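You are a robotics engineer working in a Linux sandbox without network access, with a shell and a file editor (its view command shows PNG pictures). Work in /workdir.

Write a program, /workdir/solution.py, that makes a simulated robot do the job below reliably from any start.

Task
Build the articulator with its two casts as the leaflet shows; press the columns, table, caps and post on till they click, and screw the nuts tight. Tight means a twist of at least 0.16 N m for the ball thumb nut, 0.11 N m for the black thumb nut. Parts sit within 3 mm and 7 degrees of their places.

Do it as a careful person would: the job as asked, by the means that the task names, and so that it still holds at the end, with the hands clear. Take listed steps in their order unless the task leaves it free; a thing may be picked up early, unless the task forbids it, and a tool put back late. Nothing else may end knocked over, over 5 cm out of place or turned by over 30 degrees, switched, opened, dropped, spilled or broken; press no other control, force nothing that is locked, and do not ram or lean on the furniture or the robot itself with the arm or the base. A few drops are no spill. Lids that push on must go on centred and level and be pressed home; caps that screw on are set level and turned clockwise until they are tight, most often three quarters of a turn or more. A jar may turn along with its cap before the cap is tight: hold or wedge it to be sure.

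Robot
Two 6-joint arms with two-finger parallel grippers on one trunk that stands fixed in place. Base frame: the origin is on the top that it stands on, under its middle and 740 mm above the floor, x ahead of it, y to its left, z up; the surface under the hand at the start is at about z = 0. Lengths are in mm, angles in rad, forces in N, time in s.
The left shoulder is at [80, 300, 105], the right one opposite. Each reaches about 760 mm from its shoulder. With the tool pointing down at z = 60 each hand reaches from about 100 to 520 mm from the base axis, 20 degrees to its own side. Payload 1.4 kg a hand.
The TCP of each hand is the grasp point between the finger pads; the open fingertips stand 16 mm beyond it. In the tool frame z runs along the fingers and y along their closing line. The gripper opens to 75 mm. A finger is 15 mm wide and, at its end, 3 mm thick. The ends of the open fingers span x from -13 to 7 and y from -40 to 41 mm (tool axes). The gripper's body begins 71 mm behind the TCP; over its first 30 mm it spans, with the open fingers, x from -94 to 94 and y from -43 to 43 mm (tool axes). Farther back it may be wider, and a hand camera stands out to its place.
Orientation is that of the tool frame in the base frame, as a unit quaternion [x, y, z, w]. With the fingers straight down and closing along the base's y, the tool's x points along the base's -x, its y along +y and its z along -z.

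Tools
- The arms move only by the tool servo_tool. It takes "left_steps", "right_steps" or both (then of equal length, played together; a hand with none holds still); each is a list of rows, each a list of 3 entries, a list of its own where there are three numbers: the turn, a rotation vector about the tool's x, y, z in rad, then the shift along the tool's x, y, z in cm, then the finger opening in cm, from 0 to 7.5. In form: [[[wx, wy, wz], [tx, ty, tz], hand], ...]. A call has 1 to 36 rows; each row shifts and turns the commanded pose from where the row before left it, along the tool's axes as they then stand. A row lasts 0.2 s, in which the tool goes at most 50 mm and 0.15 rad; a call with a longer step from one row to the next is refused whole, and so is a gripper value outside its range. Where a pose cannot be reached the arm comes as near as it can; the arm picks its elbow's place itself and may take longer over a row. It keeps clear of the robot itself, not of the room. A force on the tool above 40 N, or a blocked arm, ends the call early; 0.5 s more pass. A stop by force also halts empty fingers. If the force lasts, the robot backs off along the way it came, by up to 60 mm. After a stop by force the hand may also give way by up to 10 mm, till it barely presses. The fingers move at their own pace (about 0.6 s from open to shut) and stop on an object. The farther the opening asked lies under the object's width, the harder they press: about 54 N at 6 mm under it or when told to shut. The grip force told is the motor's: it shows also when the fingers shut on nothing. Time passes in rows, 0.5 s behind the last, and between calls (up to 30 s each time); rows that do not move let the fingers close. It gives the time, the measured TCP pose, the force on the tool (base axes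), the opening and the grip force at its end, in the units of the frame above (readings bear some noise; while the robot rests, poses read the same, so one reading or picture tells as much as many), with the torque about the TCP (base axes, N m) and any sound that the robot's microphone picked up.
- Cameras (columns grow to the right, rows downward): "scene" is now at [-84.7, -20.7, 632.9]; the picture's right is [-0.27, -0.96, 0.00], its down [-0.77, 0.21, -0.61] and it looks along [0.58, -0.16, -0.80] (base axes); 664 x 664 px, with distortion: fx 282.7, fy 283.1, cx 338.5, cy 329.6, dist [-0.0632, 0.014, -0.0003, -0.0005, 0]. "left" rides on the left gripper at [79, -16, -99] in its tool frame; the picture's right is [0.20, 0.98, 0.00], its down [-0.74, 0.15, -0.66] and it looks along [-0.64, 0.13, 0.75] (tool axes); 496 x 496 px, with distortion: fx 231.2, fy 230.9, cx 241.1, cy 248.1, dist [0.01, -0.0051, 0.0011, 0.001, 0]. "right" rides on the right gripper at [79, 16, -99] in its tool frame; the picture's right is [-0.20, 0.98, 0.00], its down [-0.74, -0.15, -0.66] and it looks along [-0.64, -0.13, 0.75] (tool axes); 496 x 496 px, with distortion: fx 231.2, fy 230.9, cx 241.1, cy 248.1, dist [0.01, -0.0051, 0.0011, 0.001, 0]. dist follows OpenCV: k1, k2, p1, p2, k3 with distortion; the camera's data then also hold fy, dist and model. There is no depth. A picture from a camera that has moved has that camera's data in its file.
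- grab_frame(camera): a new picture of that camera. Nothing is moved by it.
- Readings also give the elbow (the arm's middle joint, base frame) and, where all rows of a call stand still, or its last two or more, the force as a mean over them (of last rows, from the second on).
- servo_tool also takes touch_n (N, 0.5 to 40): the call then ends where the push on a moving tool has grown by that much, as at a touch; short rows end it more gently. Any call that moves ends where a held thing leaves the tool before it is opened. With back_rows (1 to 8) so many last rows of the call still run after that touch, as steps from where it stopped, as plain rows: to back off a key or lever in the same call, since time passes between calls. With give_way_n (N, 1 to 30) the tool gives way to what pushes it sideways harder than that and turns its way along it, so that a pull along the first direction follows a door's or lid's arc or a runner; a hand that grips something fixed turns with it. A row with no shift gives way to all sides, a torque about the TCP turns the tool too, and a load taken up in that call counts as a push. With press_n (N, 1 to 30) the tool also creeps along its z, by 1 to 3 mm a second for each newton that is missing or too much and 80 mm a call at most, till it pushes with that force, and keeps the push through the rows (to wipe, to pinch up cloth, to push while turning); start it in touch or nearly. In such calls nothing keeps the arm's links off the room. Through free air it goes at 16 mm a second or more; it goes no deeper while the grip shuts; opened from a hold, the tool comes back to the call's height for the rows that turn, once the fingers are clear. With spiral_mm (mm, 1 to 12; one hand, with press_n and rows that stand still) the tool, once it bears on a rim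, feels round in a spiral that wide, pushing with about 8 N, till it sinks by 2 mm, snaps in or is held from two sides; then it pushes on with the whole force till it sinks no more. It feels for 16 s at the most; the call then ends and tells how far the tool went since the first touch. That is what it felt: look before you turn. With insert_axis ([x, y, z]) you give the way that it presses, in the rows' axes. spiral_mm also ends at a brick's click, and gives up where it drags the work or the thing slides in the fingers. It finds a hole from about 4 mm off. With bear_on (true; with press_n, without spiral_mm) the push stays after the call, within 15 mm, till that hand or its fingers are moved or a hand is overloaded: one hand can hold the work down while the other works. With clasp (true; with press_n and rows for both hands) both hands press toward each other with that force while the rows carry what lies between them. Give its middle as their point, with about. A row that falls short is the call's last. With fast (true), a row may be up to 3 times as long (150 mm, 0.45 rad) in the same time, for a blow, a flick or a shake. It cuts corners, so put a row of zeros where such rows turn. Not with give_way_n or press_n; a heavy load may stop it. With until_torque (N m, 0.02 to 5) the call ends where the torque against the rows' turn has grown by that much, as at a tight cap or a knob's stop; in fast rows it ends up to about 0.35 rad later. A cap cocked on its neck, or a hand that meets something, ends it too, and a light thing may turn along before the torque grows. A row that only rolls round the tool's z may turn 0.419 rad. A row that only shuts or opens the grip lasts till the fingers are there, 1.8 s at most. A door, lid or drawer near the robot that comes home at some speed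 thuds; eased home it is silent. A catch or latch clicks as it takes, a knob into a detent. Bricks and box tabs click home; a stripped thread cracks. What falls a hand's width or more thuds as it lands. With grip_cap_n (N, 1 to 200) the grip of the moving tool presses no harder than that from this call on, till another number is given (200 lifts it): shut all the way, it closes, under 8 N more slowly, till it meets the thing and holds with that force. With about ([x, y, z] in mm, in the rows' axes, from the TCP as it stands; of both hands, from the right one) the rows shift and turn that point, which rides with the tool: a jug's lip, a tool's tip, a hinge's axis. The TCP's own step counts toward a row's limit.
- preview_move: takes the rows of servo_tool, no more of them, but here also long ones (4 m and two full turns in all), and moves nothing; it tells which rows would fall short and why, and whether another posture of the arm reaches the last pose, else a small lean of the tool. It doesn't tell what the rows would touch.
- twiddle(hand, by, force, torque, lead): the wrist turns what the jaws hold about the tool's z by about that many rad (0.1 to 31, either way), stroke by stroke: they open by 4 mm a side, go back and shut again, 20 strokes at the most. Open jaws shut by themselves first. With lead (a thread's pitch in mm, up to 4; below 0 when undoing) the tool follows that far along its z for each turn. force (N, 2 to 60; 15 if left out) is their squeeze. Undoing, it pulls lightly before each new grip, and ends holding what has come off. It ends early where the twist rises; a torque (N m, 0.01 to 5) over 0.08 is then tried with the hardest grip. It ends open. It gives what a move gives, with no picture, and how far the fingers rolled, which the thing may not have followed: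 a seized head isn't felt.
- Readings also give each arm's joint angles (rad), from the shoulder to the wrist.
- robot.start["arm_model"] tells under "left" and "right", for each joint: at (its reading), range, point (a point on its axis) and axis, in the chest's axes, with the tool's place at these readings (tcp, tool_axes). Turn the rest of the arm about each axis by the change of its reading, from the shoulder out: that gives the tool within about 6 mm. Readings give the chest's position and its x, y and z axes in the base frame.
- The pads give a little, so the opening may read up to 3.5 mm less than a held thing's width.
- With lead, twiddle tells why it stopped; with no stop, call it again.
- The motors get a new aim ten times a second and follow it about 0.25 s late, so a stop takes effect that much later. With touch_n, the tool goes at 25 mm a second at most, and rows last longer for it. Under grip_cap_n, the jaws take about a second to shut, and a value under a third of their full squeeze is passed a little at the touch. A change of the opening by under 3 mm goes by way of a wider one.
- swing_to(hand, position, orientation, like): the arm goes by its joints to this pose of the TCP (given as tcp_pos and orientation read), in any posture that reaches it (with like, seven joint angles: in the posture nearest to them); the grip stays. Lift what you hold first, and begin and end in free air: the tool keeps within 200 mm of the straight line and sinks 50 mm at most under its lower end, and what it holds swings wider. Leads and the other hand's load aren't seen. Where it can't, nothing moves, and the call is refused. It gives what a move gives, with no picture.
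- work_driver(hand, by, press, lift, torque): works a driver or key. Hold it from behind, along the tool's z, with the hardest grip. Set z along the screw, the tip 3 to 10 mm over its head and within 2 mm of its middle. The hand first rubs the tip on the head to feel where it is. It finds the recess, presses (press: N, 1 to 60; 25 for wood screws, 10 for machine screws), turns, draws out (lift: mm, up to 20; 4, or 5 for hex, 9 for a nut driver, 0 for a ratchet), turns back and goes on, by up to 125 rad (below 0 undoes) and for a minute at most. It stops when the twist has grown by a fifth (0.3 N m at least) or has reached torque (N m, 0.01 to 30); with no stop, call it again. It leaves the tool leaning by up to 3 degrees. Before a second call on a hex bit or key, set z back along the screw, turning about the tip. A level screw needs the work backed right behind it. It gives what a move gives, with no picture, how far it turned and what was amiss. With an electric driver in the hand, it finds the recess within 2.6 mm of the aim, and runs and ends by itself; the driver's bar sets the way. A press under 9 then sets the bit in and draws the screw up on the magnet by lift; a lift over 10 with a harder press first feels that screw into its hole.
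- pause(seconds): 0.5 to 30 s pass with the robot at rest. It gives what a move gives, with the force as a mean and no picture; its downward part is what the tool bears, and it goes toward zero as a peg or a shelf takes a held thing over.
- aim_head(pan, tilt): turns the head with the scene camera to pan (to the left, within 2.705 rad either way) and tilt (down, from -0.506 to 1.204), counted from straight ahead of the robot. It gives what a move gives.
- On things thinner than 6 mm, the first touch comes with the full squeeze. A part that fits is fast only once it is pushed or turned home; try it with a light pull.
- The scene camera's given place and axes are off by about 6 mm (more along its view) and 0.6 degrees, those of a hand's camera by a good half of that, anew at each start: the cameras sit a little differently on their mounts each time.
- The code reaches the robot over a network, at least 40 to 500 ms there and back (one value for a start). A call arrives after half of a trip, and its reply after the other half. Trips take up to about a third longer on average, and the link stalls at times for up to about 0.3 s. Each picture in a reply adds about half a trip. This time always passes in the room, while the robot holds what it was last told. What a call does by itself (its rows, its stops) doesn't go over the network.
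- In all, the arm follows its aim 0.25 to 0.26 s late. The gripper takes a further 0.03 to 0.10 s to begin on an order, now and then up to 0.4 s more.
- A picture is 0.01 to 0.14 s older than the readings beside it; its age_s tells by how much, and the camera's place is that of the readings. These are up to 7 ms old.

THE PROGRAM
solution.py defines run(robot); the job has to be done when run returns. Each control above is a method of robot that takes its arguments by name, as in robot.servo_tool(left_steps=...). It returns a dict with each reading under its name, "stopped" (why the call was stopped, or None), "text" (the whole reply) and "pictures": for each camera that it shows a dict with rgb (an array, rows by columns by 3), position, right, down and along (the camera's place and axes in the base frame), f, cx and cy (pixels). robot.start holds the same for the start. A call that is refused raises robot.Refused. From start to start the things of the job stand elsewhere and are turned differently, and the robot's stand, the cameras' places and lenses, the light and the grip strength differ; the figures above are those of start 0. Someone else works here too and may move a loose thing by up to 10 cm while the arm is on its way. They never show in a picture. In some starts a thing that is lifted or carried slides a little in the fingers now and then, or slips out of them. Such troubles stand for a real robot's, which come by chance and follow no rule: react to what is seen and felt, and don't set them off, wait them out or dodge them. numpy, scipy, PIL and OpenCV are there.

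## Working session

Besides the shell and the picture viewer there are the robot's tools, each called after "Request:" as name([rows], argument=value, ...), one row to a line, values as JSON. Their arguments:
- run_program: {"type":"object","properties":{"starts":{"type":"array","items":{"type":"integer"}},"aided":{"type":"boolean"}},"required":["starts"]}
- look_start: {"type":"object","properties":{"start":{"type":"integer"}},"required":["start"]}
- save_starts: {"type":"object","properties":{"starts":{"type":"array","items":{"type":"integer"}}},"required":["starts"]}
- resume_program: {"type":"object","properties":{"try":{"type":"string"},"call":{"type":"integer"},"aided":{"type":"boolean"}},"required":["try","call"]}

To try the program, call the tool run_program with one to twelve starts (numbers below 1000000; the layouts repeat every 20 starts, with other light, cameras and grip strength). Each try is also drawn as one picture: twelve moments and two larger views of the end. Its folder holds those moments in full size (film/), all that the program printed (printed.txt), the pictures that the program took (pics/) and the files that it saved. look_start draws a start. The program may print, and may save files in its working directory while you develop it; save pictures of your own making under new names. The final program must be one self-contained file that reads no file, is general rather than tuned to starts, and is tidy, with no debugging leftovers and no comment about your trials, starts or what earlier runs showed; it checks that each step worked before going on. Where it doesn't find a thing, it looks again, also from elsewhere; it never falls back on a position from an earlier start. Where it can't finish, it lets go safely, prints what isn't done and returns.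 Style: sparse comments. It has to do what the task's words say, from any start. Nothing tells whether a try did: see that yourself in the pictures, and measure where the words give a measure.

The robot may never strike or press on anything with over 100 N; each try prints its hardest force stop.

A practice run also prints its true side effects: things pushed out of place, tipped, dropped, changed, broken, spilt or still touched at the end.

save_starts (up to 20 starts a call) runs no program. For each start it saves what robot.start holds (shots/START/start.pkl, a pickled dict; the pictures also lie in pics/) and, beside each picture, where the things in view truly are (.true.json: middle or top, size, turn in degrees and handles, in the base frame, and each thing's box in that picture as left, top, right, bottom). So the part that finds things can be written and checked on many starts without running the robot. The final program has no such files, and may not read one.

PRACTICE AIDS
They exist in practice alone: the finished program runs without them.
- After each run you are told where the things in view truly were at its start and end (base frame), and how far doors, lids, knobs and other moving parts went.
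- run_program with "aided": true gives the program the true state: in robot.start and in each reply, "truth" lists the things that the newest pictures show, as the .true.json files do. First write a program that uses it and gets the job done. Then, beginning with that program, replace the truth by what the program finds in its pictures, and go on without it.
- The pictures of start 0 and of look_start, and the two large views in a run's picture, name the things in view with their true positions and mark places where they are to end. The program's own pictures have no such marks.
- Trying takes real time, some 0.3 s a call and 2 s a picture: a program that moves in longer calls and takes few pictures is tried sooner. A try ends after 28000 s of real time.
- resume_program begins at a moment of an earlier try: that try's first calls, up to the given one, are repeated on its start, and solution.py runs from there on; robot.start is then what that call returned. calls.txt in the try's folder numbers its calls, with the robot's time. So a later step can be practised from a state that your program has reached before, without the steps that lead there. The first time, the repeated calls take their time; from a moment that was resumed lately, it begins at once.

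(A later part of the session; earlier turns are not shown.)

Request:
run_program(starts=[0,1,2,5,6,8])

```text
start 0: the program ran to its end; ended at 7 s after 5 calls; force stops 0; side effects: none; picture: runs/012_start0/film.png
truly, at the start (base frame, mm): cross bar middle [230.0, 55.0, 13.0], turned -90.0 degrees; green mounting plate middle [225.0, -200.0, 16.0], turned -90.0 degrees; yellow lower cast middle [230.0, -297.0, 28.0], turned -90.0 degrees; pink wax bite middle [327.0, 60.0, 14.0], turned -90.0 degrees; orange mounting plate middle [320.0, -240.0, 22.0], turned -90.0 degrees; upper frame middle [371.0, -360.0, 21.0], turned -90.0 degrees; yellow lock pin middle [415.0, -170.0, 37.0], turned -90.0 degrees; yellow lock pin middle [415.0, -210.0, 37.0], turned -90.0 degrees; incisal pin middle [415.0, -250.0, 73.0], turned -90.0 degrees; red column middle [420.0, 155.0, 51.0], turned -90.0 degrees; blue column middle [420.0, 220.0, 51.0], turned -90.0 degrees; ball thumb nut middle [360.0, 155.0, 24.0], turned -90.0 degrees; ball thumb nut middle [360.0, 220.0, 24.0], turned -90.0 degrees; incisal table middle [300.0, 155.0, 14.0], turned -90.0 degrees; black thumb nut middle [405.0, -50.0, 15.0], turned -90.0 degrees; teal condyle cap middle [240.0, 160.0, 14.0], turned -90.0 degrees
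truly, at the end (base frame, mm): cross bar middle [230.0, 55.0, 13.0], turned -90.0 degrees; green mounting plate middle [225.0, -200.0, 16.0], turned -90.0 degrees; yellow lower cast middle [230.0, -297.0, 28.0], turned -90.0 degrees; pink wax bite middle [327.0, 60.0, 14.0], turned -90.0 degrees; blue upper cast middle [230.0, -394.0, 32.0], turned -90.0 degrees; orange mounting plate middle [320.0, -240.0, 22.0], turned -90.0 degrees; upper frame middle [371.0, -360.0, 21.0], turned -90.0 degrees; yellow lock pin middle [415.0, -170.0, 37.0], turned -90.0 degrees; yellow lock pin middle [415.0, -210.0, 37.0], turned -90.0 degrees; incisal pin middle [415.0, -250.0, 73.0], turned -90.0 degrees; red column middle [420.0, 155.0, 51.0], turned -90.0 degrees; blue column middle [420.0, 220.0, 51.0], turned -90.0 degrees; ball thumb nut middle [360.0, 155.0, 24.0], turned -90.0 degrees; ball thumb nut middle [360.0, 220.0, 24.0], turned -90.0 degrees; incisal table middle [300.0, 155.0, 14.0], turned -90.0 degrees; black thumb nut middle [405.0, -50.0, 15.0], turned -90.0 degrees
Traceback (most recent call last):
  File "solution.py", line 1724, in run
    job = Job(robot); job.begin()
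                      ~~~~~~~~~^^
  File "solution.py", line 1418, in begin
    self.eyes.discover()
    ~~~~~~~~~~~~~~~~~~^^
  File "solution.py", line 1384, in discover
    view = self.overview()
  File "solution.py", line 1376, in overview
    return self.look('scene')
           ~~~~~~~~~^^^^^^^^^
  File "solution.py", line 1641, in look
    t = time.process_time(); v = _look(self, camera, *a, **k); n = self.robot.n
                                 ~~~~~^^^^^^^^^^^^^^^^^^^^^^^
  File "solution.py", line 1332, in look
    view.matches = view.best_fit([name for name in world.things() if name not in apart])
                   ~~~~~~~~~~~~~^^^^^^^^^^^^^^^^^^^^^^^^^^^^^^^^^^^^^^^^^^^^^^^^^^^^^^^^
  File "solution.py", line 950, in best_fit
    matches = self.fit(names, boldness, seed)
  File "solution.py", line 914, in fit
    rough, shown = world.cover * boldness, self.visible(names)
                                           ~~~~~~~~~~~~^^^^^^^
  File "solution.py", line 842, in visible
    seen = self.clear(np.concatenate(points), self.hand if self.hand in names else None)
                      ~~~~~~~~~~~~~~^^^^^^^^
ValueError: need at least one array to concatenate

start 1: the program ran to its end; ended at 7 s after 5 calls; force stops 0; side effects: none; picture: runs/012_start1/film.png
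truly, at the start (base frame, mm): cross bar middle [230.0, 55.0, 13.0], turned -90.0 degrees; green mounting plate middle [225.0, -200.0, 16.0], turned -90.0 degrees; yellow lower cast middle [230.0, -297.0, 28.0], turned -90.0 degrees; pink wax bite middle [327.0, 60.0, 14.0], turned -90.0 degrees; blue upper cast middle [230.0, -394.0, 32.0], turned -90.0 degrees; orange mounting plate middle [320.0, -240.0, 22.0], turned -90.0 degrees; upper frame middle [371.0, -360.0, 21.0], turned -90.0 degrees; yellow lock pin middle [415.0, -170.0, 37.0], turned -90.0 degrees; yellow lock pin middle [415.0, -210.0, 37.0], turned -90.0 degrees; incisal pin middle [416.0, -248.0, 73.0], turned -90.0 degrees; red column middle [420.0, 155.0, 51.0], turned -90.0 degrees; blue column middle [420.0, 220.0, 51.0], turned -90.0 degrees; ball thumb nut middle [360.0, 155.0, 24.0], turned -90.0 degrees; ball thumb nut middle [360.0, 220.0, 24.0], turned -90.0 degrees; incisal table middle [300.0, 155.0, 14.0], turned -90.0 degrees; black thumb nut middle [405.0, -50.0, 15.0], turned -90.0 degrees
truly, at the end (base frame, mm): cross bar middle [230.0, 55.0, 13.0], turned -90.0 degrees; green mounting plate middle [225.0, -200.0, 16.0], turned -90.0 degrees; yellow lower cast middle [230.0, -297.0, 28.0], turned -90.0 degrees; pink wax bite middle [327.0, 60.0, 14.0], turned -90.0 degrees; blue upper cast middle [230.0, -394.0, 32.0], turned -90.0 degrees; orange mounting plate middle [320.0, -240.0, 22.0], turned -90.0 degrees; upper frame middle [371.0, -360.0, 21.0], turned -90.0 degrees; yellow lock pin middle [415.0, -170.0, 37.0], turned -90.0 degrees; yellow lock pin middle [415.0, -210.0, 37.0], turned -90.0 degrees; incisal pin middle [416.0, -248.0, 73.0], turned -90.0 degrees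; red column middle [420.0, 155.0, 51.0], turned -90.0 degrees; blue column middle [420.0, 220.0, 51.0], turned -90.0 degrees; ball thumb nut middle [360.0, 155.0, 24.0], turned -90.0 degrees; ball thumb nut middle [360.0, 220.0, 24.0], turned -90.0 degrees; incisal table middle [300.0, 155.0, 14.0], turned -90.0 degrees; black thumb nut middle [405.0, -50.0, 15.0], turned -90.0 degrees
Traceback (most recent call last):
  File "solution.py", line 1724, in run
    job = Job(robot); job.begin()
                      ~~~~~~~~~^^
  File "solution.py", line 1418, in begin
    self.eyes.discover()
    ~~~~~~~~~~~~~~~~~~^^
  File "solution.py", line 1384, in discover
    view = self.overview()
  File "solution.py", line 1376, in overview
    return self.look('scene')
           ~~~~~~~~~^^^^^^^^^
  File "solution.py", line 1641, in look
    t = time.process_time(); v = _look(self, camera, *a, **k); n = self.robot.n
                                 ~~~~~^^^^^^^^^^^^^^^^^^^^^^^
  File "solution.py", line 1332, in look
    view.matches = view.best_fit([name for name in world.things() if name not in apart])
                   ~~~~~~~~~~~~~^^^^^^^^^^^^^^^^^^^^^^^^^^^^^^^^^^^^^^^^^^^^^^^^^^^^^^^^
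  File "solution.py", line 950, in best_fit
    matches = self.fit(names, boldness, seed)
  File "solution.py", line 914, in fit
    rough, shown = world.cover * boldness, self.visible(names)
                                           ~~~~~~~~~~~~^^^^^^^
  File "solution.py", line 842, in visible
    seen = self.clear(np.concatenate(points), self.hand if self.hand in names else None)
                      ~~~~~~~~~~~~~~^^^^^^^^
ValueError: need at least one array to concatenate

start 2: the program ran to its end; ended at 7 s after 5 calls; force stops 0; side effects: none; picture: runs/012_start2/film.png
truly, at the start (base frame, mm): cross bar middle [230.0, 55.0, 13.0], turned -90.0 degrees; green mounting plate middle [225.0, -200.0, 16.0], turned -90.0 degrees; yellow lower cast middle [230.0, -297.0, 28.0], turned -90.0 degrees; pink wax bite middle [327.0, 60.0, 14.0], turned -90.0 degrees; blue upper cast middle [230.0, -394.0, 32.0], turned -90.0 degrees; orange mounting plate middle [320.0, -240.0, 22.0], turned -90.0 degrees; upper frame middle [372.0, -360.0, 21.0], turned -90.0 degrees; yellow lock pin middle [415.0, -170.0, 37.0], turned -90.0 degrees; yellow lock pin middle [415.0, -210.0, 37.0], turned -90.0 degrees; incisal pin middle [416.0, -248.0, 73.0], turned -90.0 degrees; red column middle [420.0, 155.0, 51.0], turned -90.0 degrees; blue column middle [420.0, 220.0, 51.0], turned -90.0 degrees; ball thumb nut middle [360.0, 155.0, 24.0], turned -90.0 degrees; ball thumb nut middle [360.0, 220.0, 24.0], turned -90.0 degrees; incisal table middle [300.0, 155.0, 14.0], turned -90.0 degrees; black thumb nut middle [405.0, -50.0, 15.0], turned -90.0 degrees
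truly, at the end (base frame, mm): cross bar middle [230.0, 55.0, 13.0], turned -90.0 degrees; green mounting plate middle [225.0, -200.0, 16.0], turned -90.0 degrees; yellow lower cast middle [230.0, -297.0, 28.0], turned -90.0 degrees; pink wax bite middle [327.0, 60.0, 14.0], turned -90.0 degrees; blue upper cast middle [230.0, -394.0, 32.0], turned -90.0 degrees; orange mounting plate middle [320.0, -240.0, 22.0], turned -90.0 degrees; upper frame middle [372.0, -360.0, 21.0], turned -90.0 degrees; yellow lock pin middle [415.0, -170.0, 37.0], turned -90.0 degrees; yellow lock pin middle [415.0, -210.0, 37.0], turned -90.0 degrees; incisal pin middle [416.0, -248.0, 73.0], turned -90.0 degrees; red column middle [420.0, 155.0, 51.0], turned -90.0 degrees; blue column middle [420.0, 220.0, 51.0], turned -90.0 degrees; ball thumb nut middle [360.0, 155.0, 24.0], turned -90.0 degrees; ball thumb nut middle [360.0, 220.0, 24.0], turned -90.0 degrees; incisal table middle [300.0, 155.0, 14.0], turned -90.0 degrees; black thumb nut middle [405.0, -50.0, 15.0], turned -90.0 degrees
Traceback (most recent call last):
  File "solution.py", line 1724, in run
    job = Job(robot); job.begin()
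                      ~~~~~~~~~^^
  File "solution.py", line 1418, in begin
    self.eyes.discover()
    ~~~~~~~~~~~~~~~~~~^^
  File "solution.py", line 1384, in discover
    view = self.overview()
  File "solution.py", line 1376, in overview
    return self.look('scene')
           ~~~~~~~~~^^^^^^^^^
  File "solution.py", line 1641, in look
    t = time.process_time(); v = _look(self, camera, *a, **k); n = self.robot.n
                                 ~~~~~^^^^^^^^^^^^^^^^^^^^^^^
  File "solution.py", line 1332, in look
    view.matches = view.best_fit([name for name in world.things() if name not in apart])
                   ~~~~~~~~~~~~~^^^^^^^^^^^^^^^^^^^^^^^^^^^^^^^^^^^^^^^^^^^^^^^^^^^^^^^^
  File "solution.py", line 950, in best_fit
    matches = self.fit(names, boldness, seed)
  File "solution.py", line 914, in fit
    rough, shown = world.cover * boldness, self.visible(names)
                                           ~~~~~~~~~~~~^^^^^^^
  File "solution.py", line 842, in visible
    seen = self.clear(np.concatenate(points), self.hand if self.hand in names else None)
                      ~~~~~~~~~~~~~~^^^^^^^^
ValueError: need at least one array to concatenate

start 5: the program ran to its end; ended at 8 s after 5 calls; force stops 0; side effects: none; picture: runs/012_start5/film.png
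truly, at the start (base frame, mm): cross bar middle [230.0, 55.0, 13.0], turned -90.0 degrees; green mounting plate middle [225.0, -200.0, 16.0], turned -90.0 degrees; yellow lower cast middle [230.0, -297.0, 28.0], turned -90.0 degrees; pink wax bite middle [327.0, 60.0, 14.0], turned -90.0 degrees; orange mounting plate middle [320.0, -240.0, 22.0], turned -90.0 degrees; upper frame middle [371.0, -360.0, 21.0], turned -90.0 degrees; yellow lock pin middle [415.0, -170.0, 37.0], turned -90.0 degrees; yellow lock pin middle [415.0, -210.0, 37.0], turned -90.0 degrees; incisal pin middle [415.0, -250.0, 73.0], turned -90.0 degrees; red column middle [420.0, 155.0, 51.0], turned -90.0 degrees; blue column middle [420.0, 220.0, 51.0], turned -90.0 degrees; ball thumb nut middle [360.0, 155.0, 24.0], turned -90.0 degrees; ball thumb nut middle [360.0, 220.0, 24.0], turned -90.0 degrees; incisal table middle [300.0, 155.0, 14.0], turned -90.0 degrees; black thumb nut middle [405.0, -50.0, 15.0], turned -90.0 degrees; teal condyle cap middle [240.0, 160.0, 14.0], turned -90.0 degrees
truly, at the end (base frame, mm): cross bar middle [230.0, 55.0, 13.0], turned -90.0 degrees; green mounting plate middle [225.0, -200.0, 16.0], turned -90.0 degrees; yellow lower cast middle [230.0, -297.0, 28.0], turned -90.0 degrees; pink wax bite middle [327.0, 60.0, 14.0], turned -90.0 degrees; blue upper cast middle [230.0, -394.0, 32.0], turned -90.0 degrees; orange mounting plate middle [320.0, -240.0, 22.0], turned -90.0 degrees; upper frame middle [371.0, -360.0, 21.0], turned -90.0 degrees; yellow lock pin middle [415.0, -170.0, 37.0], turned -90.0 degrees; yellow lock pin middle [415.0, -210.0, 37.0], turned -90.0 degrees; incisal pin middle [415.0, -250.0, 73.0], turned -90.0 degrees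; red column middle [420.0, 155.0, 51.0], turned -90.0 degrees; blue column middle [420.0, 220.0, 51.0], turned -90.0 degrees; ball thumb nut middle [360.0, 155.0, 24.0], turned -90.0 degrees; ball thumb nut middle [360.0, 220.0, 24.0], turned -90.0 degrees; incisal table middle [300.0, 155.0, 14.0], turned -90.0 degrees; black thumb nut middle [405.0, -50.0, 15.0], turned -90.0 degrees
Traceback (most recent call last):
  File "solution.py", line 1724, in run
    job = Job(robot); job.begin()
                      ~~~~~~~~~^^
  File "solution.py", line 1418, in begin
    self.eyes.discover()
    ~~~~~~~~~~~~~~~~~~^^
  File "solution.py", line 1384, in discover
    view = self.overview()
  File "solution.py", line 1376, in overview
    return self.look('scene')
           ~~~~~~~~~^^^^^^^^^
  File "solution.py", line 1641, in look
    t = time.process_time(); v = _look(self, camera, *a, **k); n = self.robot.n
                                 ~~~~~^^^^^^^^^^^^^^^^^^^^^^^
  File "solution.py", line 1332, in look
    view.matches = view.best_fit([name for name in world.things() if name not in apart])
                   ~~~~~~~~~~~~~^^^^^^^^^^^^^^^^^^^^^^^^^^^^^^^^^^^^^^^^^^^^^^^^^^^^^^^^
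  File "solution.py", line 950, in best_fit
    matches = self.fit(names, boldness, seed)
  File "solution.py", line 914, in fit
    rough, shown = world.cover * boldness, self.visible(names)
                                           ~~~~~~~~~~~~^^^^^^^
  File "solution.py", line 842, in visible
    seen = self.clear(np.concatenate(points), self.hand if self.hand in names else None)
                      ~~~~~~~~~~~~~~^^^^^^^^
ValueError: need at least one array to concatenate

start 6: the program ran to its end; ended at 7 s after 5 calls; force stops 0; side effects: none; picture: runs/012_start6/film.png
truly, at the start (base frame, mm): cross bar middle [230.0, 55.0, 13.0], turned -90.0 degrees; green mounting plate middle [225.0, -200.0, 16.0], turned -90.0 degrees; yellow lower cast middle [230.0, -297.0, 28.0], turned -90.0 degrees; pink wax bite middle [327.0, 60.0, 14.0], turned -90.0 degrees; blue upper cast middle [230.0, -394.0, 32.0], turned -90.0 degrees; orange mounting plate middle [320.0, -240.0, 22.0], turned -90.0 degrees; upper frame middle [372.0, -360.0, 21.0], turned -90.0 degrees; yellow lock pin middle [415.0, -170.0, 37.0], turned -90.0 degrees; yellow lock pin middle [415.0, -210.0, 37.0], turned -90.0 degrees; incisal pin middle [417.0, -248.0, 73.0], turned -86.0 degrees; red column middle [420.0, 155.0, 51.0], turned -90.0 degrees; blue column middle [420.0, 220.0, 51.0], turned -90.0 degrees; ball thumb nut middle [360.0, 155.0, 24.0], turned -90.0 degrees; ball thumb nut middle [360.0, 220.0, 24.0], turned -90.0 degrees; incisal table middle [300.0, 155.0, 14.0], turned -90.0 degrees; black thumb nut middle [405.0, -50.0, 15.0], turned -90.0 degrees
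truly, at the end (base frame, mm): cross bar middle [230.0, 55.0, 13.0], turned -90.0 degrees; green mounting plate middle [225.0, -200.0, 16.0], turned -90.0 degrees; yellow lower cast middle [230.0, -297.0, 28.0], turned -90.0 degrees; pink wax bite middle [327.0, 60.0, 14.0], turned -90.0 degrees; blue upper cast middle [230.0, -394.0, 32.0], turned -90.0 degrees; orange mounting plate middle [320.0, -240.0, 22.0], turned -90.0 degrees; upper frame middle [372.0, -360.0, 21.0], turned -90.0 degrees; yellow lock pin middle [415.0, -170.0, 37.0], turned -90.0 degrees; yellow lock pin middle [415.0, -210.0, 37.0], turned -90.0 degrees; incisal pin middle [417.0, -248.0, 73.0], turned -86.0 degrees; red column middle [420.0, 155.0, 51.0], turned -90.0 degrees; blue column middle [420.0, 220.0, 51.0], turned -90.0 degrees; ball thumb nut middle [360.0, 155.0, 24.0], turned -90.0 degrees; ball thumb nut middle [360.0, 220.0, 24.0], turned -90.0 degrees; incisal table middle [300.0, 155.0, 14.0], turned -90.0 degrees; black thumb nut middle [405.0, -50.0, 15.0], turned -90.0 degrees
Traceback (most recent call last):
  File "solution.py", line 1724, in run
    job = Job(robot); job.begin()
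                      ~~~~~~~~~^^
  File "solution.py", line 1418, in begin
    self.eyes.discover()
    ~~~~~~~~~~~~~~~~~~^^
  File "solution.py", line 1384, in discover
    view = self.overview()
  File "solution.py", line 1376, in overview
    return self.look('scene')
           ~~~~~~~~~^^^^^^^^^
  File "solution.py", line 1641, in look
    t = time.process_time(); v = _look(self, camera, *a, **k); n = self.robot.n
                                 ~~~~~^^^^^^^^^^^^^^^^^^^^^^^
  File "solution.py", line 1332, in look
    view.matches = view.best_fit([name for name in world.things() if name not in apart])
                   ~~~~~~~~~~~~~^^^^^^^^^^^^^^^^^^^^^^^^^^^^^^^^^^^^^^^^^^^^^^^^^^^^^^^^
  File "solution.py", line 950, in best_fit
    matches = self.fit(names, boldness, seed)
  File "solution.py", line 914, in fit
    rough, shown = world.cover * boldness, self.visible(names)
                                           ~~~~~~~~~~~~^^^^^^^
  File "solution.py", line 842, in visible
    seen = self.clear(np.concatenate(points), self.hand if self.hand in names else None)
                      ~~~~~~~~~~~~~~^^^^^^^^
ValueError: need at least one array to concatenate

start 8: the program ran to its end; ended at 8 s after 5 calls; force stops 0; side effects: none; picture: runs/012_start8/film.png
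truly, at the start (base frame, mm): cross bar middle [230.0, 55.0, 13.0], turned -90.0 degrees; green mounting plate middle [225.0, -200.0, 16.0], turned -90.0 degrees; yellow lower cast middle [230.0, -297.0, 28.0], turned -90.0 degrees; pink wax bite middle [327.0, 60.0, 14.0], turned -90.0 degrees; orange mounting plate middle [320.0, -240.0, 22.0], turned -90.0 degrees; upper frame middle [371.0, -360.0, 21.0], turned -90.0 degrees; yellow lock pin middle [415.0, -170.0, 37.0], turned -90.0 degrees; yellow lock pin middle [415.0, -210.0, 37.0], turned -90.0 degrees; incisal pin middle [415.0, -253.0, 73.0], turned -87.0 degrees; red column middle [420.0, 155.0, 51.0], turned -90.0 degrees; blue column middle [420.0, 220.0, 51.0], turned -90.0 degrees; ball thumb nut middle [360.0, 155.0, 24.0], turned -90.0 degrees; ball thumb nut middle [360.0, 220.0, 24.0], turned -90.0 degrees; incisal table middle [300.0, 155.0, 14.0], turned -90.0 degrees; black thumb nut middle [405.0, -50.0, 15.0], turned -90.0 degrees; teal condyle cap middle [240.0, 160.0, 14.0], turned -90.0 degrees
truly, at the end (base frame, mm): cross bar middle [230.0, 55.0, 13.0], turned -90.0 degrees; green mounting plate middle [225.0, -200.0, 16.0], turned -90.0 degrees; yellow lower cast middle [230.0, -297.0, 28.0], turned -90.0 degrees; pink wax bite middle [327.0, 60.0, 14.0], turned -90.0 degrees; blue upper cast middle [230.0, -394.0, 32.0], turned -90.0 degrees; orange mounting plate middle [320.0, -240.0, 22.0], turned -90.0 degrees; upper frame middle [371.0, -360.0, 21.0], turned -90.0 degrees; yellow lock pin middle [415.0, -170.0, 37.0], turned -90.0 degrees; yellow lock pin middle [415.0, -210.0, 37.0], turned -90.0 degrees; incisal pin middle [415.0, -252.0, 73.0], turned -88.0 degrees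; red column middle [420.0, 155.0, 51.0], turned -90.0 degrees; blue column middle [420.0, 220.0, 51.0], turned -90.0 degrees; ball thumb nut middle [360.0, 155.0, 24.0], turned -90.0 degrees; ball thumb nut middle [360.0, 220.0, 24.0], turned -90.0 degrees; incisal table middle [300.0, 155.0, 14.0], turned -90.0 degrees; black thumb nut middle [405.0, -50.0, 15.0], turned -90.0 degrees
Traceback (most recent call last):
  File "solution.py", line 1724, in run
    job = Job(robot); job.begin()
                      ~~~~~~~~~^^
  File "solution.py", line 1418, in begin
    self.eyes.discover()
    ~~~~~~~~~~~~~~~~~~^^
  File "solution.py", line 1384, in discover
    view = self.overview()
  File "solution.py", line 1376, in overview
    return self.look('scene')
           ~~~~~~~~~^^^^^^^^^
  File "solution.py", line 1641, in look
    t = time.process_time(); v = _look(self, camera, *a, **k); n = self.robot.n
                                 ~~~~~^^^^^^^^^^^^^^^^^^^^^^^
  File "solution.py", line 1332, in look
    view.matches = view.best_fit([name for name in world.things() if name not in apart])
                   ~~~~~~~~~~~~~^^^^^^^^^^^^^^^^^^^^^^^^^^^^^^^^^^^^^^^^^^^^^^^^^^^^^^^^
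  File "solution.py", line 950, in best_fit
    matches = self.fit(names, boldness, seed)
  File "solution.py", line 914, in fit
    rough, shown = world.cover * boldness, self.visible(names)
                                           ~~~~~~~~~~~~^^^^^^^
  File "solution.py", line 842, in visible
    seen = self.clear(np.concatenate(points), self.hand if self.hand in names else None)
                      ~~~~~~~~~~~~~~^^^^^^^^
ValueError: need at least one array to concatenate
```

```bash
cd /workdir; ls; ls src dev runs; wc -l src/*.py; cat /tmp/top.txt | head -20
```

```text
dev
pics
runs
shots
solution.py
src
start0
dev:
C.pkl
C2.pkl
V.pkl
X.npy
ba.py
ba2.py
base0.py
build.py
c12.pkl
cam.py
col.pkl
dims.json
fing.py
fing2.py
k0.py
k1.py
k2.py
k3.py
lg.sh
lib.py
m1.py
m2.py
m3.py
m4.py
models.py
ortho.py
rect.py
sheet.py
sim.py
t1.py
t2.py
t3.py
t4.py
t5.py
t6.py
t7.py
t8.py
t9.py
wrap.py
x0.npy
zoom.py

runs:
002_start1
003_start2
004_start2
005_start2
006_start2
007_start2
007_start7
008_start0
009_start0
009_start3
010_start0
010_start3
011_start3
012_start0
012_start1
012_start2
012_start5
012_start6
012_start8

src:
a_geom.py
b_arm.py
c_cam.py
d_parts.py
e_world.py
f_view.py
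g_arms.py
h_plan.py
i_eyes.py
j_job.py
  263 src/a_geom.py
   57 src/b_arm.py
  105 src/c_cam.py
  156 src/d_parts.py
  191 src/e_world.py
  286 src/f_view.py
  177 src/g_arms.py
   72 src/h_plan.py
   95 src/i_eyes.py
  193 src/j_job.py
 1595 total
```

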